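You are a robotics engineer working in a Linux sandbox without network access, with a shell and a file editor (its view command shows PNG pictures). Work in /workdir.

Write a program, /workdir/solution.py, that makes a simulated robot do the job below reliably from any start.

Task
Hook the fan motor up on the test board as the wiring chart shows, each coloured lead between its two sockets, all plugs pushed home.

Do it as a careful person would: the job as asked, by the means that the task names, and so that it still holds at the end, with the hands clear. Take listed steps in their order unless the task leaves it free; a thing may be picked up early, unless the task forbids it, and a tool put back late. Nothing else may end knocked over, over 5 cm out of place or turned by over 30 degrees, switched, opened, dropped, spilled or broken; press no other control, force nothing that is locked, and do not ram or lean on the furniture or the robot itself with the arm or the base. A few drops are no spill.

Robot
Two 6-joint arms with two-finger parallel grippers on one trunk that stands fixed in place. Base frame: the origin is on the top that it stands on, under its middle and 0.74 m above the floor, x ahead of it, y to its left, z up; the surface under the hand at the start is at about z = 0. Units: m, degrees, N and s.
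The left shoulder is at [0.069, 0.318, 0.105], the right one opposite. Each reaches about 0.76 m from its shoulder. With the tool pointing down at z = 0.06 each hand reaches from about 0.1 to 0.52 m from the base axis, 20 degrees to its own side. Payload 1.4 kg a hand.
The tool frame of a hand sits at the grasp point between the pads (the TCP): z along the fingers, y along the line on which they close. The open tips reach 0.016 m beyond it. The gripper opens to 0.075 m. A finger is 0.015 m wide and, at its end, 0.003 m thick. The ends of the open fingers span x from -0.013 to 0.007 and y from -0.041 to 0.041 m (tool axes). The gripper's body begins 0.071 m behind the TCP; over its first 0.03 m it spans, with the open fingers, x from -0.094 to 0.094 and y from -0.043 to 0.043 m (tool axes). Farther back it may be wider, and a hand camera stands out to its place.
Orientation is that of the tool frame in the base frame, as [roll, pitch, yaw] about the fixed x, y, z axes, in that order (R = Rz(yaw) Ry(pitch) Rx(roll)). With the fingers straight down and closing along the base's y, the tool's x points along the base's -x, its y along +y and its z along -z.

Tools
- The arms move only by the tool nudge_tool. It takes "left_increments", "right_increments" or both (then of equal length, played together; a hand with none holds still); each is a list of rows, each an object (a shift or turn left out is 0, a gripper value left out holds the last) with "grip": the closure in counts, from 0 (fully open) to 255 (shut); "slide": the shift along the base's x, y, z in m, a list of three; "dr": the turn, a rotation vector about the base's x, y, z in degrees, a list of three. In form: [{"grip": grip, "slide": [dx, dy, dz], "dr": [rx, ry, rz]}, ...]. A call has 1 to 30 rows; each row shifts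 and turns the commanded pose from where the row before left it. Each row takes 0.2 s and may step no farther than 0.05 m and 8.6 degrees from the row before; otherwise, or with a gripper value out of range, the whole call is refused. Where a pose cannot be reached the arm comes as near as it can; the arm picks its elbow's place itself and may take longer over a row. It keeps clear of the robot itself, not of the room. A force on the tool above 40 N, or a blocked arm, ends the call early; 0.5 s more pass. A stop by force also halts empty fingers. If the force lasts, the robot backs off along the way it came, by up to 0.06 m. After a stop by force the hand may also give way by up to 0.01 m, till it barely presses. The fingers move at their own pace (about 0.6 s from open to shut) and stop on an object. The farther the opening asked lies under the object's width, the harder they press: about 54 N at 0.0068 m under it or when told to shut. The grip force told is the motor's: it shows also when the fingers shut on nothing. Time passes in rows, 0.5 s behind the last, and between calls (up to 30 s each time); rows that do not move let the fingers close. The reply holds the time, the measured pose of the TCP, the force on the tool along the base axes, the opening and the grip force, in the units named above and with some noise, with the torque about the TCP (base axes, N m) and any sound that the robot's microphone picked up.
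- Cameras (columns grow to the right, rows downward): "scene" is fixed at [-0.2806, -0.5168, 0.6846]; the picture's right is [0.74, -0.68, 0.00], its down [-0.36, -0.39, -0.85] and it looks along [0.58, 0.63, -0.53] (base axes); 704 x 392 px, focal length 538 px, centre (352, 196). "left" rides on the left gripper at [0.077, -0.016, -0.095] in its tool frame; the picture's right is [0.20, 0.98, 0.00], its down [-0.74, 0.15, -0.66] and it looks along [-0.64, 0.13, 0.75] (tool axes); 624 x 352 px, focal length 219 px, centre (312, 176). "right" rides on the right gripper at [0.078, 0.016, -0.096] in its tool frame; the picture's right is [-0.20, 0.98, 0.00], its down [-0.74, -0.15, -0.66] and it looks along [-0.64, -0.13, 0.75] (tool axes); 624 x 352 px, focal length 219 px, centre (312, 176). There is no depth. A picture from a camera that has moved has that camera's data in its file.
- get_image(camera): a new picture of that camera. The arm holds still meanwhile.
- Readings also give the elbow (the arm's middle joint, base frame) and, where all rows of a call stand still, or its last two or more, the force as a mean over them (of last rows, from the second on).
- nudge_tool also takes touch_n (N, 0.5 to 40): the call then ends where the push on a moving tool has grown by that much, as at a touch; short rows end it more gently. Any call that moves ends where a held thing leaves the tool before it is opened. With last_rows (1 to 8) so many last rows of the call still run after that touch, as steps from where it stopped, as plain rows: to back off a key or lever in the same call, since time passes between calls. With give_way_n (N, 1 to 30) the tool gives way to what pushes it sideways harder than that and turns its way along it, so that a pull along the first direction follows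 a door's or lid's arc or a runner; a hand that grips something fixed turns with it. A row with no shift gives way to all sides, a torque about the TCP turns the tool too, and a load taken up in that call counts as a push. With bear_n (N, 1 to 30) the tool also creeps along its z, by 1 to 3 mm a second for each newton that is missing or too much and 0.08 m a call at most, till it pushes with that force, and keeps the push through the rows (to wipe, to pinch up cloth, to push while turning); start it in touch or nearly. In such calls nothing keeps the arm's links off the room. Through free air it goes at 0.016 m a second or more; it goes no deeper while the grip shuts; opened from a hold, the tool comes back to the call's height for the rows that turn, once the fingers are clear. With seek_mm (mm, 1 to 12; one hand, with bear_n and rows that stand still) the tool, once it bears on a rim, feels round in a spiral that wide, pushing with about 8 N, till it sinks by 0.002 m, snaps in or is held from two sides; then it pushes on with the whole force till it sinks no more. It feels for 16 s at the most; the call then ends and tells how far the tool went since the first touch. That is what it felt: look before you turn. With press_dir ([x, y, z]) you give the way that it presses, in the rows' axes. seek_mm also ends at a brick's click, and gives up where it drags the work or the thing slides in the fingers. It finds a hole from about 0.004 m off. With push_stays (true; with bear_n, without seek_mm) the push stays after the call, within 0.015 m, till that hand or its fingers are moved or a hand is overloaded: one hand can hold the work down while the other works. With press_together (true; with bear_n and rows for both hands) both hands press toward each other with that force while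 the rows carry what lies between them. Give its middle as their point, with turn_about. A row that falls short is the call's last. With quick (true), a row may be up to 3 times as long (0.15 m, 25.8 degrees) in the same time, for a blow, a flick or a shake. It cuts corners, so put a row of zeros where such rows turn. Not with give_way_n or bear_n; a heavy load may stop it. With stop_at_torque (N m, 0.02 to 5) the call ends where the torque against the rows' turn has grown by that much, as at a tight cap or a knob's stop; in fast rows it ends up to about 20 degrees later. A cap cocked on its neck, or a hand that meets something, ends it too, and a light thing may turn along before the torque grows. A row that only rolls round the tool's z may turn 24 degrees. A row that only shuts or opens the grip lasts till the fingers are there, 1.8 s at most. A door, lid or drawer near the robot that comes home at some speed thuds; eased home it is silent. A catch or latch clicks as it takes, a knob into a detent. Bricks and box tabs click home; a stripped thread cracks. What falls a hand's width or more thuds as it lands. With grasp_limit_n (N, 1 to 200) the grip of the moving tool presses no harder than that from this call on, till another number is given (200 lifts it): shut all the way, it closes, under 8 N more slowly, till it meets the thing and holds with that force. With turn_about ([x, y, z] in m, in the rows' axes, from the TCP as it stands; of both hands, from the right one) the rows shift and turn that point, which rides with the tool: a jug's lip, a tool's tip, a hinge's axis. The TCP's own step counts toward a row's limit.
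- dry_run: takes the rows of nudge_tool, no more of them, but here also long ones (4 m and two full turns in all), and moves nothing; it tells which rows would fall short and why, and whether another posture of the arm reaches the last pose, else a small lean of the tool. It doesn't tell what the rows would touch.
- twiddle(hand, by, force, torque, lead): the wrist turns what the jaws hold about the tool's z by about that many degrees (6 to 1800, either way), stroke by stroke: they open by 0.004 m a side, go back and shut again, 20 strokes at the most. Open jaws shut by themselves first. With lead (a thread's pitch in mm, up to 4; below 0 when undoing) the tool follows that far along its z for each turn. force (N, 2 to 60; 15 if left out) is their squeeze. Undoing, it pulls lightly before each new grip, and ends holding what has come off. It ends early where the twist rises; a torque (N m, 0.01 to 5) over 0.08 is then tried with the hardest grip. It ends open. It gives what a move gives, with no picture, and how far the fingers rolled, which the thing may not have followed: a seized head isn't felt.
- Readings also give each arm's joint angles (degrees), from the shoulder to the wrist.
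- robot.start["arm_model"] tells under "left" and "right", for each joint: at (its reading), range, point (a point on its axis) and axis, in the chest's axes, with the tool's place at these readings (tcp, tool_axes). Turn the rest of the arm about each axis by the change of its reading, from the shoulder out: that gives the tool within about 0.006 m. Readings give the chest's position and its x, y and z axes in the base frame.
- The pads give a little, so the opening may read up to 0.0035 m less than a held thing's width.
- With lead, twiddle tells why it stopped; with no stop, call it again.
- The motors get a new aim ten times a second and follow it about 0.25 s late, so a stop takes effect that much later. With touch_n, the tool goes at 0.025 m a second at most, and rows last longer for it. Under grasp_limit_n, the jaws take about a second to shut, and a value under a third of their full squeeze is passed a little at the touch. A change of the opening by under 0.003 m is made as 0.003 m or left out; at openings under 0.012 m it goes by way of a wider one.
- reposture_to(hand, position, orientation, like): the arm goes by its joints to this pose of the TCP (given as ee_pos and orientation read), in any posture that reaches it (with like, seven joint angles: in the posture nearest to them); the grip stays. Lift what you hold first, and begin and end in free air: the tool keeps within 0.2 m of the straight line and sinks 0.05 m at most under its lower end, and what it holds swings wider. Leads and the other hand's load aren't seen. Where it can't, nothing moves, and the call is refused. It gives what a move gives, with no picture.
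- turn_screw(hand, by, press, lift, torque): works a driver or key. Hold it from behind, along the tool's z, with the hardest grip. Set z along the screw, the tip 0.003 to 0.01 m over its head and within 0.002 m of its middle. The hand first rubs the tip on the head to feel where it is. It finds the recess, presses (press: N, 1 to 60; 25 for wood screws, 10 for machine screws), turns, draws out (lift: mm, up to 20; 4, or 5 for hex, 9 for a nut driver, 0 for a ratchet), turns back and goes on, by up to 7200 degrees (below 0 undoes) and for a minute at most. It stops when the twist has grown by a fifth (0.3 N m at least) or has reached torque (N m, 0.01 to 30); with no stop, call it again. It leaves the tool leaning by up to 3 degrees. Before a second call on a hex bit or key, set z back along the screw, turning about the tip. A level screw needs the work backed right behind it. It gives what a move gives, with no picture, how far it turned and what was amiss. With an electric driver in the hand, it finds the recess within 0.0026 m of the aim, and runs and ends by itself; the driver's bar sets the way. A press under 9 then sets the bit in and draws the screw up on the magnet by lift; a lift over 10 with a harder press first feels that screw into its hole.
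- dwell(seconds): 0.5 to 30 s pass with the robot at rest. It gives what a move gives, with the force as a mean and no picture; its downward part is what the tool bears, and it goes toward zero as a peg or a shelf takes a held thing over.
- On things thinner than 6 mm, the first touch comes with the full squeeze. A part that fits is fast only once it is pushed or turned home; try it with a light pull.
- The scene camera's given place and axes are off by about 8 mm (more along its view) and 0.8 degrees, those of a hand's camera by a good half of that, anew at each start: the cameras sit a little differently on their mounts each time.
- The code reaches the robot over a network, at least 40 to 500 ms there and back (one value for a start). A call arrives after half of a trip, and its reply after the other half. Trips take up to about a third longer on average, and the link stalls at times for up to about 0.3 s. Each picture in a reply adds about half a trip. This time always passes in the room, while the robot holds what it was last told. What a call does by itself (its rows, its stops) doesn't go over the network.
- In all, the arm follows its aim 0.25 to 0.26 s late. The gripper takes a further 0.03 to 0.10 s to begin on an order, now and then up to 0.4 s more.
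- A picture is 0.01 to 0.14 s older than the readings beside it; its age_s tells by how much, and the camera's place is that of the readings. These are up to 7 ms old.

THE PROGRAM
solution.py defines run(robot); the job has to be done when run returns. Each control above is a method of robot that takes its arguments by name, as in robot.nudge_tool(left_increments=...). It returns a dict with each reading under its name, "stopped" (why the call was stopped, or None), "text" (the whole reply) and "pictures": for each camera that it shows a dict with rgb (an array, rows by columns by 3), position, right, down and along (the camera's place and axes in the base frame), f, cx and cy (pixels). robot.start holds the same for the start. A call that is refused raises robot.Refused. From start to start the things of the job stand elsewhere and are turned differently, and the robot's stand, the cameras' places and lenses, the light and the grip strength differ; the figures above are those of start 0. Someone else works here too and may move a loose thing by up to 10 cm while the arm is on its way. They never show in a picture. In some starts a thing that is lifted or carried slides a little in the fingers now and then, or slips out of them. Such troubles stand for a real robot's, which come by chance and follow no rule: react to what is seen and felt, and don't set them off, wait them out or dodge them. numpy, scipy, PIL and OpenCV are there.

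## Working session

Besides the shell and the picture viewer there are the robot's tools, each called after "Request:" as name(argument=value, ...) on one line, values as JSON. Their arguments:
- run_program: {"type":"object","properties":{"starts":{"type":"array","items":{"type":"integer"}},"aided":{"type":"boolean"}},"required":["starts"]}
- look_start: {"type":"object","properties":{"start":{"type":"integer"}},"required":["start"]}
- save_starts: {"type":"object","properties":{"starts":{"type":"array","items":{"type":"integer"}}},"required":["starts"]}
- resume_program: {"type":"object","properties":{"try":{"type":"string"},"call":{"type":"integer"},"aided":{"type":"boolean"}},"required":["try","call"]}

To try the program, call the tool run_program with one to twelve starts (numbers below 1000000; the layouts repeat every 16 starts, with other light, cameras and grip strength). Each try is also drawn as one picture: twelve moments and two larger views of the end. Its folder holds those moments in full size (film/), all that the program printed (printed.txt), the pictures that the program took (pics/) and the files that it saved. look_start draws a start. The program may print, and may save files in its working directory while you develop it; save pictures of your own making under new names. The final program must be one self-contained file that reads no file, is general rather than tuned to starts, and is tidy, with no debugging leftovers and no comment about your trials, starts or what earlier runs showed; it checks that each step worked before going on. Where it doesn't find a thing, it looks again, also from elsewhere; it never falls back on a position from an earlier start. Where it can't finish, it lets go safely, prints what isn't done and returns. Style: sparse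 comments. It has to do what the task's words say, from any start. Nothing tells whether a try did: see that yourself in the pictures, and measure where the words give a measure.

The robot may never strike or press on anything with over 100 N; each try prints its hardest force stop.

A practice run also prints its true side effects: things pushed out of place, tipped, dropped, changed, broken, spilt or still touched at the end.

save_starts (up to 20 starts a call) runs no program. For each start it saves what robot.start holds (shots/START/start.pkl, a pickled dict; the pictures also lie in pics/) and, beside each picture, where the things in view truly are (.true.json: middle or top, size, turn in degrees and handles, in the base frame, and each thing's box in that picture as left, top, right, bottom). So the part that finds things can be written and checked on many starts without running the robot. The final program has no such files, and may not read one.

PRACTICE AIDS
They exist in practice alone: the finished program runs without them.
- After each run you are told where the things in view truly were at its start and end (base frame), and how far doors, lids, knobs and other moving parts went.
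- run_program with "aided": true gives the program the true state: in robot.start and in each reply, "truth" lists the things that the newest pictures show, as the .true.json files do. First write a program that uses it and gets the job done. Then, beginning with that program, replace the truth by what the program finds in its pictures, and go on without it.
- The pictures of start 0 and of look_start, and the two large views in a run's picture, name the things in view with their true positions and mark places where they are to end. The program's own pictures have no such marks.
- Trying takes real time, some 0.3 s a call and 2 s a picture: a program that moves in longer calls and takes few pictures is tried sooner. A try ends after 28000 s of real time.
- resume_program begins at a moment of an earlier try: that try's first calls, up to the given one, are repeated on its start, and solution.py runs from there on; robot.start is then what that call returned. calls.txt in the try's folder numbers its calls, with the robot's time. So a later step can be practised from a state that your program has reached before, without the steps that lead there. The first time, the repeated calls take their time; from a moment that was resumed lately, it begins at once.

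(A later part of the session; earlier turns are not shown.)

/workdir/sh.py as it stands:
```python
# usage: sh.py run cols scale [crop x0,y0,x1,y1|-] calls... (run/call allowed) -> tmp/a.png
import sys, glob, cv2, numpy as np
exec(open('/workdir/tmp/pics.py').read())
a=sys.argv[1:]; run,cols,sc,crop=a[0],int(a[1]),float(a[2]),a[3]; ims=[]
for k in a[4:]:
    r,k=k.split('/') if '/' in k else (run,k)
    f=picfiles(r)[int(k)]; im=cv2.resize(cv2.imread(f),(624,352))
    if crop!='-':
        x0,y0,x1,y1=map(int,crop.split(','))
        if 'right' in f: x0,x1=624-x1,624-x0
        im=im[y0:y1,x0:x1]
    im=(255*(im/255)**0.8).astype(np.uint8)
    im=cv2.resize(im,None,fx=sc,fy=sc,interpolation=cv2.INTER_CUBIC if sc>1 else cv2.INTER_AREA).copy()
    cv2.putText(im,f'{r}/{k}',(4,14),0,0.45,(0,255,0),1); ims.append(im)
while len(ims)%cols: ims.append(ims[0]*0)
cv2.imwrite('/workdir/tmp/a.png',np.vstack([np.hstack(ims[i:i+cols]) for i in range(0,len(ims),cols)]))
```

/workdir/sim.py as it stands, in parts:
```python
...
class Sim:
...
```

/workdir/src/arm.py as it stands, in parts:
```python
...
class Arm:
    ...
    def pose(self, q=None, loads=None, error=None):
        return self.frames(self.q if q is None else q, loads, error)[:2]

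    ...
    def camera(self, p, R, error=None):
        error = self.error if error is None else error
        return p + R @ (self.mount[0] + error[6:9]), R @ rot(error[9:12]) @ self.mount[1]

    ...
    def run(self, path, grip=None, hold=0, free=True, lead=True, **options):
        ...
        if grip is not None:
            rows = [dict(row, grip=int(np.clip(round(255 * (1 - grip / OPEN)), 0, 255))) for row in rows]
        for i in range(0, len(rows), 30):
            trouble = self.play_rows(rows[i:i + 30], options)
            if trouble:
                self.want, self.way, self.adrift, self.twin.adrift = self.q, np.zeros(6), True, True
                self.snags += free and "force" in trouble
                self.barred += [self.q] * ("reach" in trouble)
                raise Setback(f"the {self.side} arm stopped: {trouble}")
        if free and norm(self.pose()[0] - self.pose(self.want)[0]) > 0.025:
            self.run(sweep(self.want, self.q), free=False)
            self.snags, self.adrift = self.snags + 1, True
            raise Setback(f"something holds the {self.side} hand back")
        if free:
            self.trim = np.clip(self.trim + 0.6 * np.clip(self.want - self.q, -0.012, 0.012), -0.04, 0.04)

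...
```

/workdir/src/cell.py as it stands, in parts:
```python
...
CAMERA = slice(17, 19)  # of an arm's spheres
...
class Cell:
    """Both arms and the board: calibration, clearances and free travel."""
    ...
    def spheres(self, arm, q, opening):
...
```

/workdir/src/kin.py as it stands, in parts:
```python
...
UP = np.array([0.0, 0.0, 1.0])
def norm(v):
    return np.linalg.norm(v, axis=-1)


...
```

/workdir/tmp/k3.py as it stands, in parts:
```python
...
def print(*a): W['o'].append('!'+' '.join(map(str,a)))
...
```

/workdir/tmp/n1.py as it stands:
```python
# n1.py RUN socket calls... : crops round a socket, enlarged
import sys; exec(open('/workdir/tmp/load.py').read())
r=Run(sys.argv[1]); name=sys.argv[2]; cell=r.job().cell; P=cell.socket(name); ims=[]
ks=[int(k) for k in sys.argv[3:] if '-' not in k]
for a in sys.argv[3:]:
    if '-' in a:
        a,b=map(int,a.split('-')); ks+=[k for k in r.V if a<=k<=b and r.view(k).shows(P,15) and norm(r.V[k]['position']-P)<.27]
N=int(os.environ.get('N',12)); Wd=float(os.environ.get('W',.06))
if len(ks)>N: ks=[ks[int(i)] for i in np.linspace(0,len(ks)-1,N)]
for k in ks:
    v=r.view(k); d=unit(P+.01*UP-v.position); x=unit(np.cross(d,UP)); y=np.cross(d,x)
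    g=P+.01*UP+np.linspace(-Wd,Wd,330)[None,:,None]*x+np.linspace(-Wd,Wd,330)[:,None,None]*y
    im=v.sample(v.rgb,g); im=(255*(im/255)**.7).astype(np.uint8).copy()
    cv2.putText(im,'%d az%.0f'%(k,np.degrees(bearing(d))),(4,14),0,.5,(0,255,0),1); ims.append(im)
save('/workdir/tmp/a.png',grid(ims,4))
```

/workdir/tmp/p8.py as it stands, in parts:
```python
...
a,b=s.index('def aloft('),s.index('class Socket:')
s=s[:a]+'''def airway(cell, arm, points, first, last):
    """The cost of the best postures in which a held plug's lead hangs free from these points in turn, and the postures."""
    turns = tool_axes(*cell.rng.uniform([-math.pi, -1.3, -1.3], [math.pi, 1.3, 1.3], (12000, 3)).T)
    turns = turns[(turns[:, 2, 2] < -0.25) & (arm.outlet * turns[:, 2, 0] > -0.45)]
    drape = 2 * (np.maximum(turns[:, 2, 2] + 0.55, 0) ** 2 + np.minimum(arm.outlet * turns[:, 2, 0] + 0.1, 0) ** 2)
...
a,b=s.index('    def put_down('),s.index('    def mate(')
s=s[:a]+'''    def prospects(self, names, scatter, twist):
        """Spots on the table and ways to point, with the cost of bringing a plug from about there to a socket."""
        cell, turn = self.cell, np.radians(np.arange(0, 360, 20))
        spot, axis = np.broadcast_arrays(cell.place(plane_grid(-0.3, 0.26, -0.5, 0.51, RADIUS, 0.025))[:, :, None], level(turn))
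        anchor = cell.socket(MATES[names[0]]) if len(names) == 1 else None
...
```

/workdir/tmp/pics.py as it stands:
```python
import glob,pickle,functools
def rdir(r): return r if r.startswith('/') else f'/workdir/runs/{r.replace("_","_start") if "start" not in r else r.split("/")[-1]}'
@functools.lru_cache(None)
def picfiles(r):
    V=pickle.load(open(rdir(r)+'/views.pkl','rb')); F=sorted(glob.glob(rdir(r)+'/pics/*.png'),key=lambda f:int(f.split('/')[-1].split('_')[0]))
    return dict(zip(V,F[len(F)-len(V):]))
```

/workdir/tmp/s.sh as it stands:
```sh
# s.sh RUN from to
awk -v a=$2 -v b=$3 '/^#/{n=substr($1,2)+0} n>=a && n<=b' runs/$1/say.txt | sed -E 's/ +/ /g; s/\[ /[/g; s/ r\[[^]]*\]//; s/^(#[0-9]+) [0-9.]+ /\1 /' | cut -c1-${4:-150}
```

View /workdir/tmp/a.png

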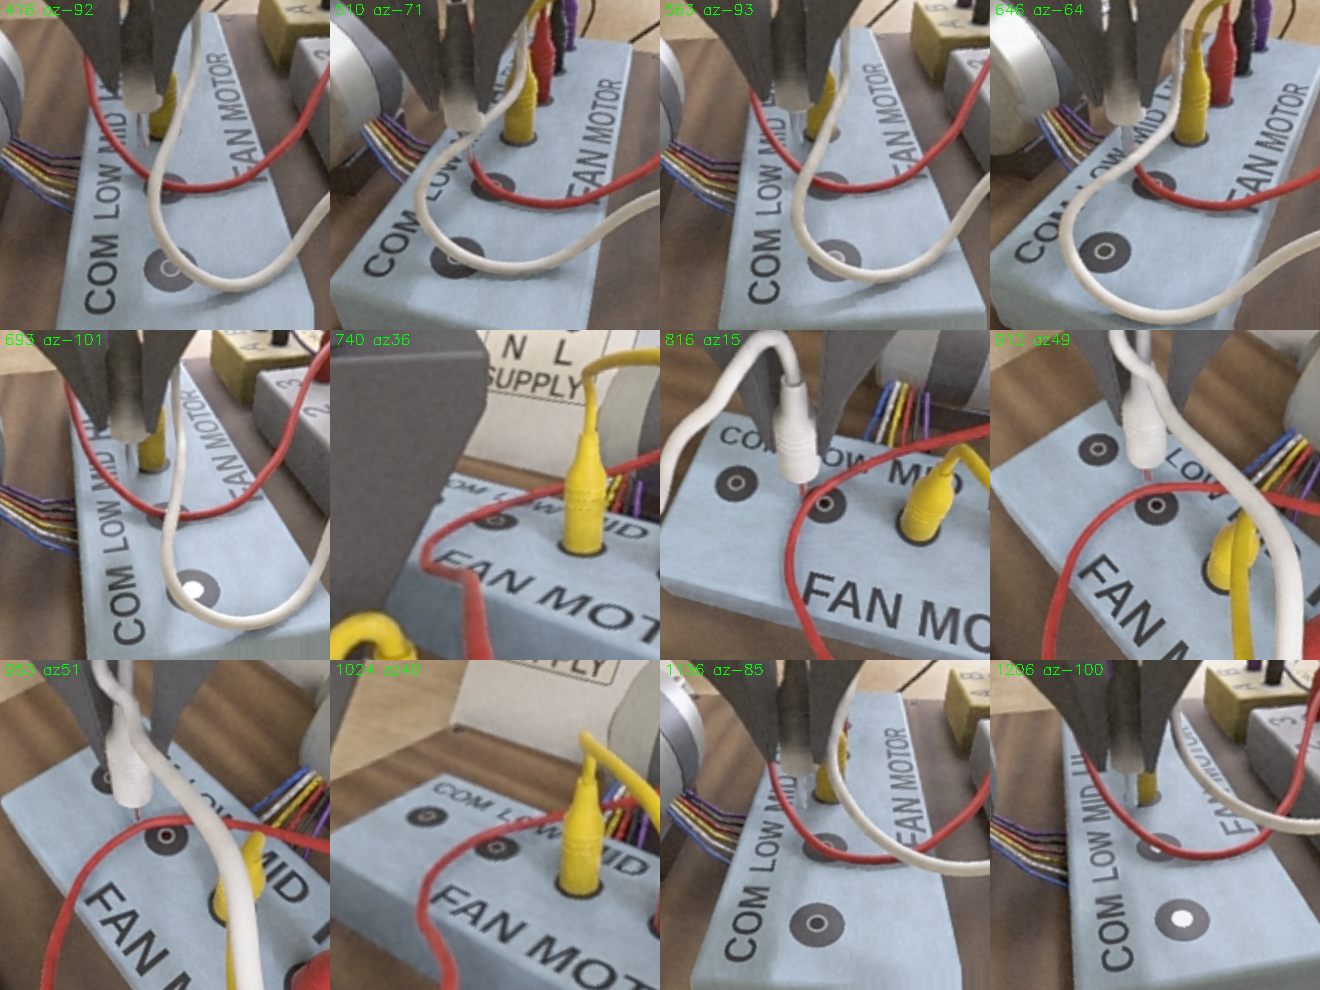

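```bash
cd /workdir && export OMP_NUM_THREADS=1; for s in 149 150 151 152 155 156 158 159 160 161 177; do python3 tmp/ev.py 031_start$s; done | sed 's/ok-nosnap pull/X/g; s/SWEEP //g; s/ arm stopped//g; s/stopped in row//g' | cut -c1-230
```

```text
## 031_start149
235 yel [-14 -248 7] y12 p0 s0.80 l75>2 !243 left:  4 (left hand): held thing l
426 blu !426 no way to take blue plug
527 bro [16 287 7] y97 p1 s0.77 l75>L !541 left:  11 (left hand): held thing 
546 bro [-38 238 6] y-174 p0 s0.73 l63>L g28 h-53/-90 L1 X h-75/-90 L9 OK [3.5/0.0]
604 survey 28 views t1548 
## 031_start150
94 whi [179 298 7] y-88 p1 s0.82 l57>1 g16 NOLAY !113 socket 1 is out of reach put
303 bla [155 272 7] y-43 p0 s0.98 r57>A g25 lay[ -75 -325]-140 h-38/-110 L1 !332 right:  6 (right hand): force on t pull h-68/-110 L5 OK [0.5/0.8]
386 pur [36 -255 7] y64 p0 s0.89 r57>B g11 lay[ -75 -350]-140 h-53/-111 L1 X h-90/-111 L4 OK [0.5/0.0]
492 bro [73 341 6] y92 p0 s0.78 l63>IN g9 !509 socket IN is out of reach put
540 survey 24 views t1341 
## 031_start151
65 blu [-97 291 7] y161 p1 s0.82 l57>COM g1 h-165/150 L1 X h75/150 L13x !122 blue plug did not get into socket COM put
127 blu [6 274 7] y66 p-0 s0.76 !137 fingers did not shut on a plug
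152 blu [-40 398 7] y93 p1 s0.83 l57>COM !165 plug slipped off pads
168 regrip N home h-82/-109 FREE pull lay[-150  -50]-140 h-98/-126 L1 OK [0.8/0.3]
192 blu [-92 -19 6] y-92 p0 s0.95 r75>COM g28 h82/150 L4 OK [0.2/1.0]
350 red [-120 224 7] y-121 p0 s0.90 l57>3 g24 lay[-150  -75]180 h-105/-172 L1 X h-120/-172 L5 OK [0.8/0.9]
399 red [-179 -120 6] y178 p0 s0.71 !409 right: out of reach
409 red [-181 -118 7] y178 p-0 s0.69 !418 right: out of reach
418 red !423 right: out of reach
423 regrip 3 home h135/-160 FREE pull lay[   0 -325]-100 h-30/-90 L1 OK [0.5/1.0]
709 survey 16 views t1724 
## 031_start152
198 red [-201 121 7] y123 p-1 s0.82 l57>HI g27 h-98/-166 L2 X h-105/-166 L2 X h-75/-166 L2 X h-105/-166 L2 X h-68/-166 L2 X h-90/-166 L3 OK [0.8/0.6]
436 blu [-85 -241 7] y86 p1 s0.96 r-93>None put !444 right:  5 (right hand): held thing
579 survey 15 views t1405 HI:0.7/1.0
## 031_start155
128 bla !140 right: out of reach
140 bla !147 right: out of reach
147 bla !154 right: out of reach
154 regrip A home h135/-155 FREE pull lay[  50 -350]-100 h-45/-77 L2 X h-7/-77 !187 plug has shifted in fingers put
223 bla [62 -247 6] y144 p0 s0.66 r69>RUN g-20 !244 plug did not come upright in fingers put
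266 bla [49 -370 6] y-69 p0 s0.79 r51>RUN g30 h-30/-153 L9 OK [0.5/1.0]
342 red [-138 -135 7] y-147 p0 s0.91 l75>HI g23 h-98/-165 L4 OK [0.8/0.8]
375 yel [199 -302 8] y103 p-2 s0.76 r57>2 g29 lay[-125  100]100 h82/137 L2 X h112/137 L3 OK [0.0/0.0]
440 yel [-200 -150 7] y-158 p-0 s0.91 l57>MID g26 h-98/-165 L2 X h-112/-165 L3 OK [0.5/0.9]
678 survey 28 views t1764 
## 031_start156
66 pur [-139 -27 7] y137 p-0 s0.84 l69>AUX !80 left:  11 (left hand): held thing 
85 pur !98 purple plug is not where it was
98 pur !111 purple plug is not where it was
111 regrip B home h7/73 FREE pull lay[ -25 -350]-140 h-38/-99 L1 OK [0.8/0.7]
154 pur [-209 -104 7] y142 p0 s0.84 l63>AUX !169 plug slipped off pads
172 pur !183 no loose purple plug in sight
183 regrip B home h15/82 FREE pull lay[   0 -325]-120 h-30/-91 L1 OK [0.2/0.5]
377 red [2 -317 7] y-94 p1 s0.92 l-63>HI g3 !394 socket HI is out of reach put
398 red [19 -269 7] y-6 p-1 s0.87 l-45>HI g5 !413 socket HI is out of reach put
418 red !424 left: out of reach
424 regrip 3 home h-98/-159 FREE pull lay[-200 -125]-140 h-82/-162 L1 OK [1.0/1.0]
452 red !460 left: out of reach
460 red !467 left: out of reach
467 red !474 left: out of reach
474 regrip 3 home h-90/-154 FREE pull lay[-175 -125]-140 h-112/-159 L1 OK [0.8/0.9]
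501 red !507 left: out of reach
507 red [-167 -133 7] y-107 p1 s0.92 !520 left: out of reach
520 red !530 left: out of reach
530 regrip 3 home h-82/-157 FREE pull lay[-175 -125]-140 h-98/-159 L1 OK [1.0/0.9]
558 red !563 left: out of reach
563 red !573 left: out of reach
573 red !582 left: out of reach
582 regrip 3 home h-105/-158 FREE pull lay[-150 -125]-160 h-90/-156 L1 OK [0.8/0.9]
732 whi [-179 294 8] y177 p-0 s0.85 l57>1 g11 lay[-125  250]120 h45/117 L3 X h75/117 L4 OK [0.2/0.0]
860 blu [-135 319 7] y128 p0 s0.87 l57>COM g22 h75/148 L6 OK [0.0/0.0]
900 bro [66 280 7] y-92 p0 s0.90 l69>IN g23 lay[-75 300]120 h60/106 L2 X h75/106 L2 OK [0.2/0.0]
976 survey 18 views t2618 L:0.7/1.2
## 031_start158
70 blu [-194 254 7] y158 p-0 s0.87 !77 right: out of reach
77 blu [-195 258 7] y158 p-0 s0.78 !88 left: out of reach
88 blu [-194 254 6] y159 p-0 s0.86 !105 right:  2 (right hand): arm was bl
105 regrip N home h82/153 FREE pull lay[-150  225]-160 h98/155 L2 OK [0.0/1.0]
134 blu [-178 218 7] y-174 p-0 s0.88 l57>COM g5 !152 socket COM is out of reach put
170 blu [-125 253 7] y-120 p-0 s0.91 l57>COM g31 h38/149 L1 X h22/149 L5 OK [0.2/1.0]
245 whi [-173 -86 7] y-172 p-0 s0.83 r63>LOW g-25 !261 plug did not come upright in fingers put
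266 whi [-199 -83 7] y137 p0 s0.80 !274 right: out of reach
274 whi [-200 -83 7] y137 p0 s0.77 !282 right: out of reach
282 regrip 1 home h-82/-153 FREE pull lay[-125 -100]-80 h-75/-137 L1 OK [0.5/0.6]
398 red [-29 310 7] y-65 p-0 s0.86 l57>3 g23 lay[-150  -75]180 h-105/-172 L1 X h-98/-172 L2 OK [1.0/0.0]
513 bla [-38 -346 6] y-113 p-0 s0.97 r57>RUN g24 h112/-154 L1 X h-60/-154 L2 OK [0.2/0.0]
584 pur [-24 -377 7] y-102 p1 s0.95 r57>AUX g26 h-68/-154 L3 X h112/-154 L10 OK [0.2/0.4]
676 bro [42 366 6] y78 p0 s0.73 l57>IN g30 h22/90 L1 X h30/90 L3 OK [0.0/0.6]
720 survey 25 views t1769 
## 031_start159
324 whi [-103 260 8] y121 p-1 s0.86 l75>LOW g25 h-90/-166 L1 X h-75/-166 L2 OK [0.5/0.9]
484 survey 14 views t1192 
## 031_start160
484 survey 8 views t1398 
## 031_start161
137 bla [140 -263 7] y-45 p0 s0.83 r63>RUN g23 h98/-154 L13x !191 black plug did not get into socket RUN put
195 bla [34 -292 6] y168 p1 s0.83 r57>RUN g26 h105/-154 L3 !219 socket RUN is at edge of arm's reach pull h7/-154 L6 X h82/-154 !249 plug has shifted in fingers put
253 bla [-126 -249 7] y142 p-1 s0.73 !265 right:  1 (right hand): force on t
265 regrip A home h-75/-134 FREE pull lay[  75 -300]-20 h-60/-68 L3 OK [0.8/0.9]
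299 bla [62 -279 6] y5 p0 s0.80 l63>RUN g32 h-90/-154 L1 X h-98/-154 L4 OK [7.0/0.7] pull h-75/-154 L2 OK [0.2/1.0]
393 red !396 no way to take red plug
396 regrip 3 home h30/99 FREE pull lay[  50 -275]-120 h-68/-77 L3 OK [0.8/1.0]
444 red [-84 -280 8] y-135 p-3 s0.87 l75>HI g25 h-90/-166 L2 !472 left:  6 (left hand): force on too [0.5/0.8]
567 whi [126 280 8] y58 p2 s0.92 l-63>LOW g3 h60/-166 L12 OK [1.2/0.1]
760 survey 19 views t1907 L:1.0/1.1
## 031_start177
35 pur !68 no loose purple plug in sight
191 red [-30 258 6] y-63 p-0 s0.90 l57>3 !199 left:  5 (left hand): held thing l
394 whi [123 281 8] y59 p3 s0.88 !403 left:  2 (left hand): force on too
435 blu !436 left:  10 (left hand): force on to UNTANGLE !440 left:  16 (left hand): force on to
440 blu !443 left:  4 (left hand): force on too UNTANGLE
568 bro [-21 331 7] y112 p-1 s0.69 l57>L g21 h-60/-90 L1 X h-82/-90 L2 OK [1.0/0.1]
613 survey 20 views t1581 IN:0.8/1.1 1:1.3/3.2 2:0.7/2.3 LOW:4.2/1.6
655 regrip 1 suspect h45/14 [0.2/0.4]
664 regrip LOW suspect h-98/-166 [0.5/0.0] FREE pull h-98/-166 L5 OK [1.5/0.0]
698 survey 13 views t1744 
```

```bash
cd /workdir && export OMP_NUM_THREADS=1 && cat tmp/f2.py && python3 tmp/f2.py 031 | cut -c1-260
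```

```text
import sys,glob,pickle,numpy as np,re
for d in sorted(glob.glob(f'/workdir/runs/{sys.argv[1]}*')):
    L=pickle.load(open(d+'/log.pkl','rb')); S={}
    for l in open(d+'/say.txt'):
        m=re.match(r'#(\d+) [\d.]+ (.*?) e\[',l)
        if m: S[int(m[1])]=m[2]
    for i,(n,kw,o) in enumerate(L):
        if 'out of reach' in o.get('text',''):
            side='left' if 'left_increments' in kw else 'right'
            t=[l for l in o['text'].split('\n') if 'out of reach' in l][0]
            print(d[-3:],i,S.get(i),np.round(o[side+'_joint angles']).astype(int).tolist(),t[13:150])
151 409 r fetch/take n6 p[-176 -118   67] [35, 1, 0, 129, 78, 78, 38] t of reach, approached as far as the arm can: row 1 (row 1: the arm would meet the robot's body; short by 0.009 m and 1.0 degrees)
151 418 r fetch/take n9 p[-180 -118   66] [28, 19, 0, 126, 83, 71, 28] t of reach, approached as far as the arm can: row 1 (row 1: the arm would meet the robot's body; short by 0.003 m and 7.0 degrees)
151 423 r fetch/travel n10 p[-177 -119   74] [25, 3, 0, 131, 79, 69, 26] t of reach, approached as far as the arm can: row 10 (row 10: the arm would meet the robot's body; short by 0.006 m and 0.0 degrees)
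155 140 r fetch/travel n18 p[-197 -208   75] [37, 1, 0, 130, 80, 73, 28] t of reach, approached as far as the arm can: row 18 (row 18: the arm would meet the robot's body; short by 0.007 m and 0.0 degrees)
155 147 r fetch/travel n14 p[-198 -206   75] [38, -1, 0, 130, 79, 73, 29] t of reach, approached as far as the arm can: row 14 (row 14: the arm would meet the robot's body; short by 0.007 m and 0.0 degrees)
155 154 r fetch/travel n14 p[-196 -205   75] [37, 1, 0, 129, 80, 72, 28] t of reach, approached as far as the arm can: row 25 (row 25: the arm would meet the robot's body; short by 0.007 m and 0.0 degrees)
156 424 l fetch/travel n29 p[-133 -104   78] [12, -25, 0, 156, 52, 44, 111]  of reach, approached as far as the arm can: row 22 (row 22: the arm would meet the robot's body; short by 0.013 m and 0.0 degrees)
156 460 l fetch/travel n31 p[-167 -133   90] [26, -29, 0, 154, 48, 46, 108]  of reach, approached as far as the arm can: row 1 (row 1: the arm would meet the robot's body; short by 0.023 m and 0.0 degrees)
156 467 l fetch/travel n14 p[-167 -133  107] [21, -28, 0, 157, 46, 35, 105]  of reach, approached as far as the arm can: row 21 (row 21: the arm would meet the robot's body; short by 0.016 m and 0.0 degrees)
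156 474 l fetch/travel n18 p[-168 -135  106] [22, -27, 0, 157, 44, 34, 106]  of reach, approached as far as the arm can: row 16 (row 16: the arm would meet the robot's body; short by 0.014 m and 0.0 degrees)
156 507 l fetch/travel n25 p[-165 -128  113] [16, -17, 0, 158, 46, 24, 92]  of reach, approached as far as the arm can: row 13 (row 13: the arm would meet the robot's body; short by 0.02 m and 0.0 degrees)
156 520 l fetch/take n7 p[-165 -127   60] [30, -25, 0, 153, 48, 57, 108]  of reach, approached as far as the arm can: row 2 (row 2: the arm would meet the robot's body; short by 0.004 m and 4.0 degrees)
156 530 l fetch/travel n29 p[-165 -126  117] [16, -18, 0, 156, 50, 24, 89]  of reach, approached as far as the arm can: row 3 (row 3: the arm would meet the robot's body; short by 0.025 m and 0.0 degrees)
156 563 l fetch/travel n13 p[-175 -126  121] [16, -16, 0, 155, 55, 24, 84]  of reach, approached as far as the arm can: row 18 (row 18: the arm would meet the robot's body; short by 0.003 m and 0.0 degrees)
156 573 l fetch/travel n30 p[-174 -124  119] [16, -16, 0, 155, 55, 24, 83]  of reach, approached as far as the arm can: row 29 (row 29: the arm would meet the robot's body; short by 0.003 m and 0.0 degrees)
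156 582 l fetch/travel n30 p[-174 -126  122] [17, -16, 0, 154, 56, 24, 82]  of reach, approached as far as the arm can: row 29 (row 29: the arm would meet the robot's body; short by 0.004 m and 0.0 degrees)
158 77 r fetch/take n6 p[-188  252   64] [71, 37, 0, 80, 49, 59, 94] t of reach, approached as far as the arm can: row 1 (row 1: the arm would meet the robot's body; short by 0.008 m and 1.0 degrees)
158 88 l fetch/take n6 p[-192  256   55] [50, 11, 0, 125, 78, 82, 28]  of reach, approached as far as the arm can: row 5 (row 5: the arm would meet the robot's body; short by 0.006 m and 0.0 degrees)
158 274 r fetch/take n8 p[-192  -87   58] [59, -23, 0, 138, 67, 62, -76] t of reach, approached as far as the arm can: row 3 (row 3: the arm would meet the robot's body; short by 0.007 m and 5.0 degrees)
158 282 r fetch/take n6 p[-195  -85   38] [78, -16, 0, 137, 62, 78, -59] t of reach, approached as far as the arm can: row 6 (row 6: the arm would meet the robot's body; short by 0.006 m and 0.0 degrees)
```

```bash
cd /workdir && sh tmp/s.sh 031_start177 398 405 230; echo ...; sh tmp/s.sh 031_start177 420 448 230
```

```text
#398 l fetch/travel n3 p[150 288 168] e[0.9 -0.9 -2.3] F[-3.2 -1.5 -3.9] op 0.0744 
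#399 l fetch/travel n7 p[120 277 71] e[-0. 1.5 3.4] F[1.2 0.2 3.1] op 0.0744 
#400 look l fetch/look
 known white ['[123 281 8] yaw 59 pitch 3 s0.88']
 plan [123 281 8] yaw 59 pitch 3 s0.88 -> left cost 4.05 phi -69 open 0.035 to None
#401 l fetch/take n8 p[119 274 33] e[-1.1 -1.7 -0.3] F[-2.9 -0.1 1. ] op 0.0344 
#402 l fetch/take n4 p[120 275 17] e[4. 1.3 5.7] F[2. 1.6 4.3] op 0.0344 
#403 l take/shut n0 p[120 276 18] e[0. 0. 0.] F[0.2 0.1 -0.2] op 0.012 ['stops so far: 1, the hardest at 40 N', 'stopped in row 2 (left hand): the force on the tool passed its limit at 40 N (the readings are from after the stop); 
SETBACK take the left arm stopped: stopped in row 2 (left hand): the force on the tool passed its limit at 40 N (the readings are from after the stop); the commanded pose is now the measured one
PRINT the left arm stopped: stopped in row 2 (left hand): the force on the tool passed its limit at 40 N (the readings are from after the stop); the commanded pose is now the measured one
===== white ['LOW'] cpu 81
...
#420 l connect/pivot n9 p[15 177 82] e[2.1 15.2 0.8] F[-1.2 3.6 0.7] op 0.0116 ['stops so far: 1, the hardest at 40 N']
 GAUGE T [7.7 0. 43.3] phi 8.9
#421 l connect/pivot n2 p[14 184 80] e[-0.3 0.4 -1.7] F[-3.1 -2. -1.8] op 0.0116 ['stops so far: 1, the hardest at 40 N']
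 FACE 53 outlet -1 mate at -166
#423 l approach/carry/travel n35 p[112 55 101] e[0.2 0.3 -4.6] F[5.9 -0.7 3.2] op 0.0116 tip[-7.3 6.3 11.4] ['stops so far: 1, the hardest at 40 N']
#424 look l approach/sight
#425 l approach/land n7 p[112 55 98] e[1.8 -1.2 15.7] F[1.7 1.4 12.6] op 0.0116 tip[-6.8 6.1 8.2] ['stops so far: 1, the hardest at 40 N']
#426 l approach/land n7 p[111 55 99] e[1.3 -0.8 8. ] F[2. 0.1 6.9] op 0.0116 tip[-8. 5.5 0.5] ['stops so far: 1, the hardest at 40 N']
 T [9.1 0. 51.9] phi 8.9 socket corr [0.4 0.3 0. ]
#427 l enter/land n7 p[119 49 95] e[1.5 -0.4 3.6] F[1. -0.6 1.6] op 0.0116 tip[-0.2 0.6 -4.1] ['stops so far: 1, the hardest at 40 N']
#428 l seat/shove n2 p[119 49 91] e[5.4 -3.7 15.3] F[1.4 0.3 10.4] op 0.0116 tip[-0. -0.4 -7.7] ['stops so far: 1, the hardest at 40 N']
#429 l seat/shove n2 p[118 49 90] e[9.6 -6. 26.7] F[1.2 2. 17.7] op 0.0116 tip[-0. 0.1 -8.7] ['stops so far: 1, the hardest at 40 N']
#430 l seat/shove n11 p[121 52 80] e[11.9 -3.8 17.8] F[5.4 -0.4 13. ] op 0.0116 tip[1.7 3.4 -18.7] ['heard: snap', 'stops so far: 1, the hardest at 40 N']
#431 l seat/shove n11 p[121 52 80] e[12.5 -3.6 20.5] F[3.5 -0.3 13.8] op 0.0116 tip[2.5 3.4 -18.9] ['stops so far: 1, the hardest at 40 N']
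 SEATED T [13.3 -0.6 49.9] phi 10.3 side -0.8
#432 l leave/release n1 p[121 51 81] e[0.1 -1. 1.2] F[0.1 2.1 1.7] op 0.0116 tip[2.8 2.8 -17.7] ['stops so far: 1, the hardest at 40 N']
#433 l leave/release n0 p[121 51 81] e[0.4 -1.1 0.7] F[0.6 0.7 0.3] op 0.0256 tip[3.1 2.7 -18.2] ['stops so far: 1, the hardest at 40 N']
#434 look l insert/leave
 LIFT LOW 0.2 w0.88
#435 l leave/let_go n3 p[118 50 126] e[1.7 6.7 -3.9] F[2.4 2. -4. ] op 0.0256 ['stops so far: 1, the hardest at 40 N']
===== blue ['N', 'COM'] cpu 83
 plan [-15 -271 7] yaw 98 pitch 0 s0.76 -> right cost 4.04 phi -63 open 0.035 to None
 plan [-54 -276 6] yaw 99 pitch -0 s0.74 -> right cost 4.03 phi -63 open 0.035 to None
#436 l travel/park/travel n25 p[103 204 143] e[0. 0. 0.] F[-2.9 -3.5 -7. ] op 0.0256 ['stops so far: 2, the hardest at 67 N', 'stopped in row 10 (left hand): the force on the tool passed its limit at 67 N (the readings are from af
SETBACK fetch the left arm stopped: stopped in row 10 (left hand): the force on the tool passed its limit at 67 N (the readings are from after the stop); the commanded pose is now the measured one
PRINT the left arm stopped: stopped in row 10 (left hand): the force on the tool passed its limit at 67 N (the readings are from after the stop); the commanded pose is now the measured one
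#437 l recover/untangle n14 p[135 130 143] e[32.6 5.4 -37.3] F[15.4 -9. -16. ] op 0.0752 ['stops so far: 2, the hardest at 67 N']
#438 l recover/untangle n15 p[73 49 160] e[-50.2 -87.8 -46.3] F[-6.2 -20.7 0.1] op 0.0752 ['stops so far: 2, the hardest at 67 N']
#439 l recover/untangle n9 p[125 90 214] e[13.6 -16.5 14.3] F[7.9 -8. -11.2] op 0.0752 ['stops so far: 2, the hardest at 67 N']
#440 l recover/untangle n14 p[133 153 120] e[0. 0. 0.] F[1.6 -2. -3.2] op 0.0752 ['stops so far: 3, the hardest at 67 N', 'stopped in row 16 (left hand): the force on the tool passed its limit at 40 N (the readings are from after 
SETBACK untangle the left arm stopped: stopped in row 16 (left hand): the force on the tool passed its limit at 40 N (the readings are from after the stop); the commanded pose is now the measured one
PRINT the left arm stopped: stopped in row 16 (left hand): the force on the tool passed its limit at 40 N (the readings are from after the stop); the commanded pose is now the measured one
===== blue ['N', 'COM'] cpu 84
#443 l travel/park/travel n17 p[124 177 112] e[0. 0. 0.] F[1. -2.6 -5.3] op 0.0752 ['stops so far: 4, the hardest at 67 N', 'stopped in row 4 (left hand): the force on the tool passed its limit at 52 N (the readings are from after
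SETBACK fetch the left arm stopped: stopped in row 4 (left hand): the force on the tool passed its limit at 52 N (the readings are from after the stop); the commanded pose is now the measured one
PRINT the left arm stopped: stopped in row 4 (left hand): the force on the tool passed its limit at 52 N (the readings are from after the stop); the commanded pose is now the measured one
#444 l recover/untangle n17 p[124 150 207] e[4.8 -6.9 18.9] F[-0.2 1.3 -0.8] op 0.0752 ['stops so far: 4, the hardest at 67 N']
#446 l recover/untangle n21 p[102 133 231] e[7.3 -4.6 25.7] F[-0.1 0.2 2.1] op 0.0752 ['stops so far: 4, the hardest at 67 N']
#447 l recover/untangle n9 p[129 150 227] e[3. -9.4 22.3] F[2.2 2.6 1.8] op 0.0752 ['stops so far: 4, the hardest at 67 N']
#448 l recover/untangle n7 p[130 163 190] e[5.2 -7.6 23.5] F[-0.8 -4.1 -0.9] op 0.0752 ['stops so far: 4, the hardest at 67 N']
===== blue ['N', 'COM'] cpu 85
```

```bash
cd /workdir && python3 sh.py 031_177 2 1 - 400 410 424 434 2>&1 | tail -1; grep -a "look" runs/031_start177/say.txt | awk '{n=substr($1,2)+0} n>385 && n<440' | cut -c1-50; sh tmp/s.sh 031_start177 405 420 120
```

```text
KeyError: 410
#393 look l insert/leave
#397 look l search/look
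#400 look l fetch/look
#408 look l search/look
#411 look l fetch/look
#424 look l approach/sight
#434 look l insert/leave
#406 l fetch/search/travel n6 p[122 276 173] e[1.5 -0.4 2.6] F[-6.8 -2. -6.2] op 0.012 ['stops so far: 1, the hardest at
#407 l fetch/search/travel n10 p[89 320 75] e[-0.8 0.2 1.7] F[0.4 -0.2 2.5] op 0.0752 ['heard: thud', 'stops so far: 1, 
#408 look l search/look
 known white ['[139 277 9] yaw 48 pitch 4 s0.84']
 plan [139 277 9] yaw 48 pitch 4 s0.84 -> left cost 4.07 phi -75 open 0.035 to None
#409 l fetch/travel n4 p[91 320 171] e[0.9 -0.6 0.8] F[-5. -6. -3.8] op 0.0752 ['stops so far: 1, the hardest at 40 N']
#410 l fetch/travel n9 p[136 274 68] e[0.8 0.3 -0.7] F[1. 0.3 2.3] op 0.0752 ['stops so far: 1, the hardest at 40 N']
#411 look l fetch/look
 known white ['[140 277 9] yaw 47 pitch 4 s0.91']
 plan [140 277 9] yaw 47 pitch 4 s0.91 -> left cost 3.93 phi -63 open 0.035 to LOW
#412 l fetch/take n10 p[133 272 32] e[-1.8 0.6 -0.9] F[0.7 0.1 2.7] op 0.0352 ['stops so far: 1, the hardest at 40 N']
#413 l fetch/take n4 p[134 270 17] e[3.9 1.3 6.4] F[1.3 0.9 7.3] op 0.0348 ['stops so far: 1, the hardest at 40 N']
#414 l take/shut n0 p[135 269 17] e[4.8 0.3 6.4] F[2.3 1.2 6. ] op 0.0116 ['stops so far: 1, the hardest at 40 N']
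 wall [0.014 0.174 1.5708]
#416 l pivot/carry/travel n30 p[14 214 59] e[0.3 0.5 -1.6] F[-0.3 -1.2 2. ] op 0.0116 ['stops so far: 1, the hardest at 
#417 l connect/pivot n0 p[14 214 58] e[0.3 0.4 -2.4] F[0.5 -0.8 1.7] op 0.0124 ['stops so far: 1, the hardest at 40 N']
#418 l connect/pivot n11 p[14 184 64] e[2.8 10.4 0.5] F[0.1 5.4 1.7] op 0.0124 ['stops so far: 1, the hardest at 40 N']
#419 l connect/pivot n0 p[14 184 65] e[2.8 10.5 0.6] F[2.5 4.6 1.8] op 0.0116 ['stops so far: 1, the hardest at 40 N']
#420 l connect/pivot n9 p[15 177 82] e[2.1 15.2 0.8] F[-1.2 3.6 0.7] op 0.0116 ['stops so far: 1, the hardest at 40 N']
 GAUGE T [7.7 0. 43.3] phi 8.9
```

```bash
cd /workdir && python3 sh.py 031_177 2 1 - 400 411 424 434; python3 - <<'EOF'
import pickle
L=pickle.load(open('/workdir/runs/031_start177/log.pkl','rb'))
for k in (403,436): print(L[k][1].keys(),[l for l in L[k][2]['text'].split('\n') if 'stop' in l or 'heard' in l or 'left_joint' in l])
EOF
```

```text
dict_keys(['left_increments']) ['left_joint angles: [-24.2, 9.9, 0.0, 119.1, 30.4, 103.1, 32.7]', 'stops so far: 1, the hardest at 40 N', 'stopped in row 2 (left hand): the force on the tool passed its limit at 40 N (the readings are from after the stop); the commanded pose is now the measured one']
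dict_keys(['left_increments']) ['left_joint angles: [-11.2, 9.8, 0.0, 89.0, 78.0, 108.9, 48.1]', 'stops so far: 2, the hardest at 67 N', 'stopped in row 10 (left hand): the force on the tool passed its limit at 67 N (the readings are from after the stop); the commanded pose is now the measured one']
```

View /workdir/tmp/a.png

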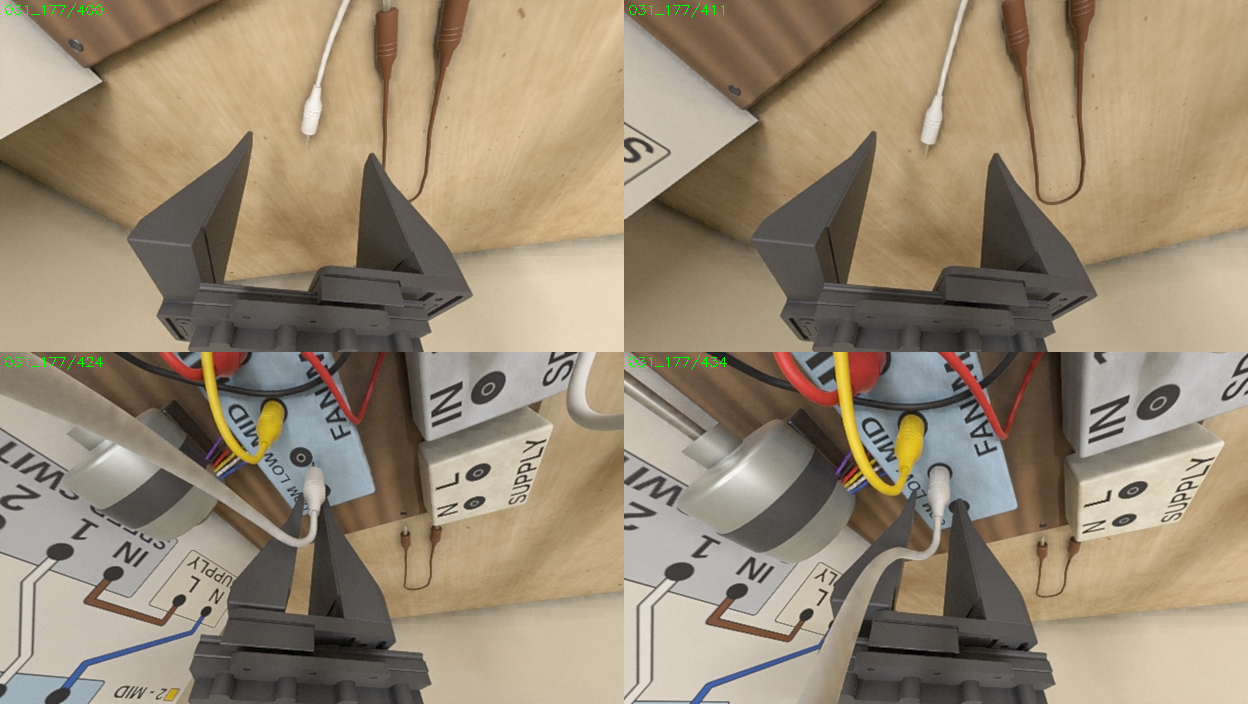

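```bash
cd /workdir && export OMP_NUM_THREADS=1 && cat > tmp/n2.py <<'EOF'
import sys; exec(open('/workdir/tmp/load.py').read())
# commanded postures that were accepted / at which the robot's own body check stopped the arm
good,bad=[],[]
for d in sorted(glob.glob('/workdir/runs/03[01]_start*'))+sorted(glob.glob('/workdir/runs/02[79]_start*')):
    try: L=pickle.load(open(d+'/log.pkl','rb'))
    except Exception: continue
    for i,(n,kw,o) in enumerate(L):
        if n!='nudge_tool': continue
        side='left' if 'left_increments' in kw else 'right'; q=np.radians(o[side+'_joint angles'])[[0,1,3,4,5,6]]
        if "robot's body" in o['text']: bad.append((side=='right',q,d[-12:-9]+d[-3:]+'/%d'%i))
        elif 'out of reach' not in o['text'] and not o['stopped']: good.append((side=='right',q))
pickle.dump((good,bad),open('/workdir/keep/self.pkl','wb')); print(len(good),len(bad))
EOF
python3 tmp/n2.py; cat > tmp/n3.py <<'EOF'
import sys; exec(open('/workdir/tmp/load.py').read()); exec(open('/workdir/sim.py').read())
good,bad=pickle.load(open('/workdir/keep/self.pkl','rb')); cell=Cell(Sim(8))
def terms(a,q):
    arm=cell.arms[a]; c,r=cell.spheres(arm,q,.05); T={}
    T['trunk']=norm(c[...,:2])-r-.088; T['wr']=norm(c[...,-11:-10,:2]-arm.chain.base[:2])-.08
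    T['cam']=norm(c[...,CAMERA,:]-arm.chain.base-.06*UP)-.128
    for k in(-4,-3,-2): T['up%d'%k]=norm(c[...,:-8,:]-c[...,k:k+1,:])-r[:-8]-.063
    for n,b in(('own',arm),('twin',arm.twin)): T[n]=norm(c[...,:-8,:]-b.chain.base-.05*UP)-r[:-8]-.07
    return T,c
if __name__=='__main__':
  for a,q,n in bad:
    if n[:3] not in('030','031'): continue
    T,c=terms(a,q); arm=cell.arms[a]; p,R=arm.pose(q); s=np.array([1,-1 if a else 1,1])
    print(n,'lr'[a],np.degrees(q).round().astype(int),'cam',((arm.camera(p,R)[0]-arm.chain.base)*s*1000).round().astype(int),[(k,int(T[k].argmin()),int(1000*T[k].min())) for k in sorted(T,key=lambda k:T[k].min())[:3]])
EOF
python3 tmp/n3.py
```

```text
25181 48
030139/548 l [ 71  37  82  63  50 115] cam [  43 -498  188] [('trunk', 25, 24), ('twin', 1, 51), ('up-2', 22, 211)]
030142/88 r [72 37 76 62 61 96] cam [  13 -483  205] [('trunk', 25, 19), ('twin', 2, 40), ('up-2', 22, 222)]
030145/426 l [ 48 -22 140  69  70  67] cam [ -20 -179  195] [('up-4', 12, 11), ('trunk', 17, 18), ('up-3', 12, 32)]
030145/441 l [ 46 -21 142  71  70  78] cam [  -3 -195  185] [('up-4', 8, -2), ('trunk', 17, 8), ('own', 8, 26)]
030145/448 l [ 44 -25 142  70  68  70] cam [ -12 -179  197] [('up-4', 8, 7), ('trunk', 17, 19), ('up-3', 12, 31)]
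030145/1060 l [  91  -38  153   46  117 -102] cam [ 138 -145  193] [('trunk', 8, 13), ('up-4', 13, 19), ('own', 7, 33)]
030145/1071 l [100 -34 151  48 120 -97] cam [ 116 -159  196] [('trunk', 8, 0), ('up-4', 13, 22), ('own', 7, 36)]
030145/1085 l [  99  -38  153   47  119 -103] cam [ 117 -161  197] [('trunk', 8, 7), ('up-4', 13, 16), ('own', 7, 31)]
031151/409 r [ 35   1 129  78  78  38] cam [  37 -149  188] [('up-4', 3, 19), ('up-3', 11, 25), ('own', 1, 26)]
031151/418 r [ 28  19 126  83  71  28] cam [  83 -145  185] [('up-2', 17, 14), ('up-4', 3, 20), ('up-3', 11, 22)]
031151/423 r [ 25   3 131  79  69  26] cam [  57 -123  202] [('up-2', 17, 9), ('up-3', 17, 13), ('up-4', 11, 14)]
031155/140 r [ 37   1 130  80  73  28] cam [  28 -131  203] [('up-2', 17, 11), ('up-4', 3, 14), ('up-3', 17, 14)]
031155/147 r [ 38  -1 130  79  73  29] cam [  23 -132  203] [('up-2', 17, 14), ('up-4', 3, 15), ('up-3', 17, 16)]
031155/154 r [ 37   1 129  80  72  28] cam [  30 -134  204] [('up-2', 17, 12), ('up-3', 17, 16), ('up-4', 3, 17)]
031156/424 l [ 12 -25 156  52  44 111] cam [ 159 -161  185] [('up-4', 14, 2), ('own', 8, 13), ('up-3', 21, 35)]
031156/460 l [ 26 -29 154  48  46 108] cam [ 110 -196  203] [('up-4', 14, 12), ('own', 8, 23), ('up-3', 21, 43)]
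031156/467 l [ 21 -28 157  46  35 105] cam [ 117 -176  216] [('up-4', 14, 15), ('own', 8, 27), ('up-3', 22, 38)]
031156/474 l [ 22 -27 157  44  34 106] cam [ 116 -177  214] [('up-4', 14, 18), ('own', 8, 29), ('up-3', 22, 36)]
031156/507 l [ 16 -17 158  46  24  92] cam [ 126 -154  215] [('up-4', 21, 16), ('own', 14, 29), ('up-3', 22, 36)]
031156/520 l [ 30 -25 153  48  57 108] cam [ 102 -211  174] [('up-4', 14, 12), ('own', 8, 18), ('up-3', 21, 48)]
031156/530 l [ 16 -18 156  50  24  89] cam [ 124 -153  220] [('up-4', 21, 18), ('own', 8, 28), ('up-3', 21, 36)]
031156/563 l [ 16 -16 155  55  24  84] cam [ 119 -153  224] [('up-4', 14, 15), ('own', 8, 26), ('up-3', 21, 33)]
031156/573 l [ 16 -16 155  55  24  83] cam [ 118 -153  224] [('up-4', 14, 15), ('own', 8, 24), ('up-3', 21, 33)]
031156/582 l [ 17 -16 154  56  24  82] cam [ 119 -153  226] [('up-4', 14, 16), ('own', 8, 27), ('up-3', 21, 34)]
031158/77 r [71 37 80 49 59 94] cam [  22 -484  195] [('twin', 2, 22), ('trunk', 25, 24), ('up-2', 22, 215)]
031158/88 l [ 50  11 125  78  82  28] cam [  20 -149  178] [('up-3', 18, 16), ('up-2', 18, 17), ('own', 2, 31)]
031158/105 r [71 31 92 34 60 93] cam [  14 -463  190] [('trunk', 26, 22), ('twin', 2, 24), ('up-2', 22, 194)]
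031158/274 r [ 59 -23 138  67  62 -76] cam [119 -63 114] [('up-4', 12, 12), ('cam', 1, 21), ('trunk', 9, 37)]
031158/282 r [ 78 -16 137  62  78 -59] cam [101 -86 127] [('trunk', 9, 3), ('up-4', 12, 23), ('cam', 1, 25)]
```

```bash
cd /workdir && export OMP_NUM_THREADS=1 && cat > tmp/n4.py <<'EOF'
__name__='x'; exec(open('/workdir/tmp/n3.py').read())
def feats(a,q):
    T,c=terms(a,q)
    return np.stack([T['up-4'].min(-1),np.minimum(T['up-3'],T['up-2'])[...,CAMERA].min(-1),np.delete(np.minimum(T['up-3'],T['up-2']),[17,18],-1).min(-1),T['trunk'][...,:21].min(-1),T['trunk'][...,21:].min(-1),T['twin'].min(-1),T['own'].min(-1),T['cam'].min(-1)],-1)*1000
G=np.concatenate([feats(a,np.unique(np.round(np.array([q for s,q in good if s==a])/.03),axis=0)*.03) for a in(0,1)]); B=np.array([feats(a,q) for a,q,n in bad if n[:3] in('030','031')])
e=[-50,0,5,10,15,20,25,30]
print(len(G),e)
for k,n in enumerate('up4 upcam upother trunkhand trunkarm twin own cam'.split()):
    print(n,np.histogram(G[:,k],e)[0],np.histogram(B[B.argmin(1)==k,k],e)[0])
for a in(0,1):
    Q=np.unique(np.round(np.array([q for s,q in good if s==a])/.03),axis=0)*.03; T,c=terms(a,Q); m=T['up-4'].min(-1)<.018; print(np.bincount(T['up-4'].argmin(-1)[m]))
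EOF
python3 tmp/n4.py
```

```text
19063 [-50, 0, 5, 10, 15, 20, 25, 30]
up4 [  7  18  18  44  53  67 114] [1 1 1 4 8 0 0]
upcam [ 7  8 32 25 53 51 78] [0 0 1 4 1 0 0]
upother [ 0  0  0  2  7  9 12] [0 0 0 0 0 0 0]
trunkhand [197  98  86  86 124 148 165] [1 1 1 1 0 0 0]
trunkarm [ 84  41  85  41 156 100  70] [0 0 0 0 1 2 0]
twin [0 0 0 0 2 6 4] [0 0 0 0 0 1 0]
own [ 0  0  3 11 15 26 27] [0 0 0 0 0 0 0]
cam [19  6 20 36 45 76 78] [0 0 0 0 0 0 0]
[ 0  0  0  0  2  3  0  0  7  0  0 13 21  1  2  3  0 13 18]
[0 0 0 5 0 0 0 4 2 0 0 7 5 1 4 0 0 1 2]
```

```bash
cd /workdir && export OMP_NUM_THREADS=1 && cat > tmp/n5.py <<'EOF'
__name__='x'; exec(open('/workdir/tmp/n3.py').read())
for a in(0,1):
    Q=np.unique(np.round(np.array([q for s,q in good if s==a])/.06),axis=0)*.06; T,c=terms(a,Q)
    m=(np.degrees(Q[:,0])>64)&(np.degrees(Q[:,1])>20)
    print(np.c_[np.degrees(Q[m]),1000*T['trunk'][m][:,21:].min(-1),1000*T['twin'][m].min(-1)].round().astype(int)[-14:])
EOF
python3 tmp/n5.py
```

```text
[[ 76  31  93  72  79 -10   0 141]
 [ 76  31  93  76  79 -10   0 146]
 [ 76  31  96  21  69 -28   0  57]
 [ 76  34  72  79 103 -45   1 146]
 [ 76  34  79  65  86 -14   1  90]
 [ 76  34  83  69 100 -52   1 130]
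 [ 76  34  86  65 100 -52   0 128]
 [ 76  34  86  65 100 -48   0 128]
 [ 76  34  89  14  65 -41   0  24]
 [ 76  34  89  17  65 -41   0  32]
 [ 76  34  89  76 103 -31   0 134]
 [ 76  34  93  72 103 -31   0 132]
 [ 76  41  62  76  65 -10   1  85]
 [ 76  45  52  69  93 -28   0  77]]
[[ 76  34  86  69  79  -7   0 104]
 [ 76  38  76  62  69  -7   3  66]
 [ 76  38  76  65  65  -7   3  72]
 [ 76  41  62  86 120 -31   1 144]
 [ 76  41  69  83  69 -17   1  97]
 [ 76  45  65  86  69 -14   0  87]
 [ 76  48  52  86  96 -31   0  92]
 [ 76  48  58  79  96 -31   0  82]
 [ 76  48  62  76  96 -31   0  80]
 [ 76  48  65  86  69 -14   0  78]
 [ 79  28  93  83 103 -24 -15 154]
 [ 79  34  86  31  86  -3 -17  30]
 [ 79  45  69  86  69 -14 -16  90]
 [ 83  24  89  76  86 -83 -31 129]]
```

```bash
cd /workdir && export OMP_NUM_THREADS=1 && sed -i "s/bad.append((side=='right',q,/bad.append((side=='right',np.r_[q,o[side+'_opening']],/; s/good.append((side=='right',q))/good.append((side=='right',np.r_[q,o[side+'_opening']]))/" tmp/n2.py && python3 tmp/n2.py && cat > tmp/n6.py <<'EOF'
__name__='x'; exec(open('/workdir/tmp/n3.py').read())
print([a.chain.base for a in cell.arms])
def foot(a,q):
    c,r=cell.spheres(cell.arms[a],q[:6],q[6]); out=[]
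    for b in cell.arms:
        g=norm(np.maximum(abs(c[1:21]-b.chain.base)-[.04,.1,.02],0))-r[1:21]; k=g.argmin(); out.append((int(1000*g[k]),int(k+1),(abs(c[k+1]-b.chain.base)*1000).round().astype(int).tolist()))
    return min(out)
for a,q,n in bad:
    if n[:3] in('030','031'): print(n,foot(a,q))
G=sorted(foot(a,q) for a,q in good[::1] if norm(abs(cell.arms[a].pose(q[:6])[0])-[.05,.3,0])<.25)
print(len(G),G[:40:2])
EOF
python3 tmp/n6.py
```

```text
25181 48
[array([0.0601, 0.3   , 0.    ]), array([ 0.0601, -0.3   ,  0.    ])]
030139/548 (46, 1, [16, 131, 59])
030142/88 (48, 2, [38, 96, 72])
030145/426 (53, 2, [0, 137, 64])
030145/441 (48, 2, [3, 134, 60])
030145/448 (44, 2, [9, 119, 65])
030145/1060 (47, 7, [22, 94, 76])
030145/1071 (50, 7, [6, 99, 78])
030145/1085 (48, 7, [13, 94, 77])
031151/409 (38, 1, [51, 94, 61])
031151/418 (38, 1, [44, 94, 62])
031151/423 (42, 1, [45, 73, 66])
031155/140 (45, 1, [37, 76, 69])
031155/147 (45, 1, [36, 78, 69])
031155/154 (45, 1, [38, 79, 69])
031156/424 (49, 10, [64, 71, 72])
031156/460 (50, 8, [37, 82, 78])
031156/467 (48, 8, [35, 89, 77])
031156/474 (45, 8, [35, 91, 74])
031156/507 (38, 8, [38, 91, 67])
031156/520 (44, 8, [64, 77, 67])
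031156/530 (42, 8, [39, 89, 71])
031156/563 (47, 8, [34, 86, 75])
031156/573 (46, 8, [35, 85, 75])
031156/582 (48, 8, [36, 87, 77])
031158/77 (39, 1, [29, 125, 56])
031158/88 (26, 2, [46, 100, 50])
031158/105 (35, 1, [31, 121, 54])
031158/274 (44, 2, [23, 136, 53])
031158/282 (36, 2, [20, 139, 33])
3348 [(6, 2, [45, 109, 19]), (10, 2, [44, 114, 19]), (11, 4, [55, 113, 30]), (14, 2, [43, 118, 4]), (16, 4, [55, 120, 30]), (18, 4, [56, 121, 32]), (19, 2, [38, 123, 25]), (19, 2, [64, 84, 18]), (20, 1, [52, 120, 28]), (21, 2, [64, 109, 13]), (21, 4, [13, 131, 29]), (23, 2, [64, 113, 20]), (23, 18, [19, 115, 63]), (24, 4, [63, 123, 33]), (26, 3, [1, 135, 34]), (26, 6, [57, 103, 58]), (27, 1, [65, 118, 24]), (27, 3, [25, 132, 42]), (28, 3, [77, 82, 32]), (28, 4, [11, 138, 30])]
```

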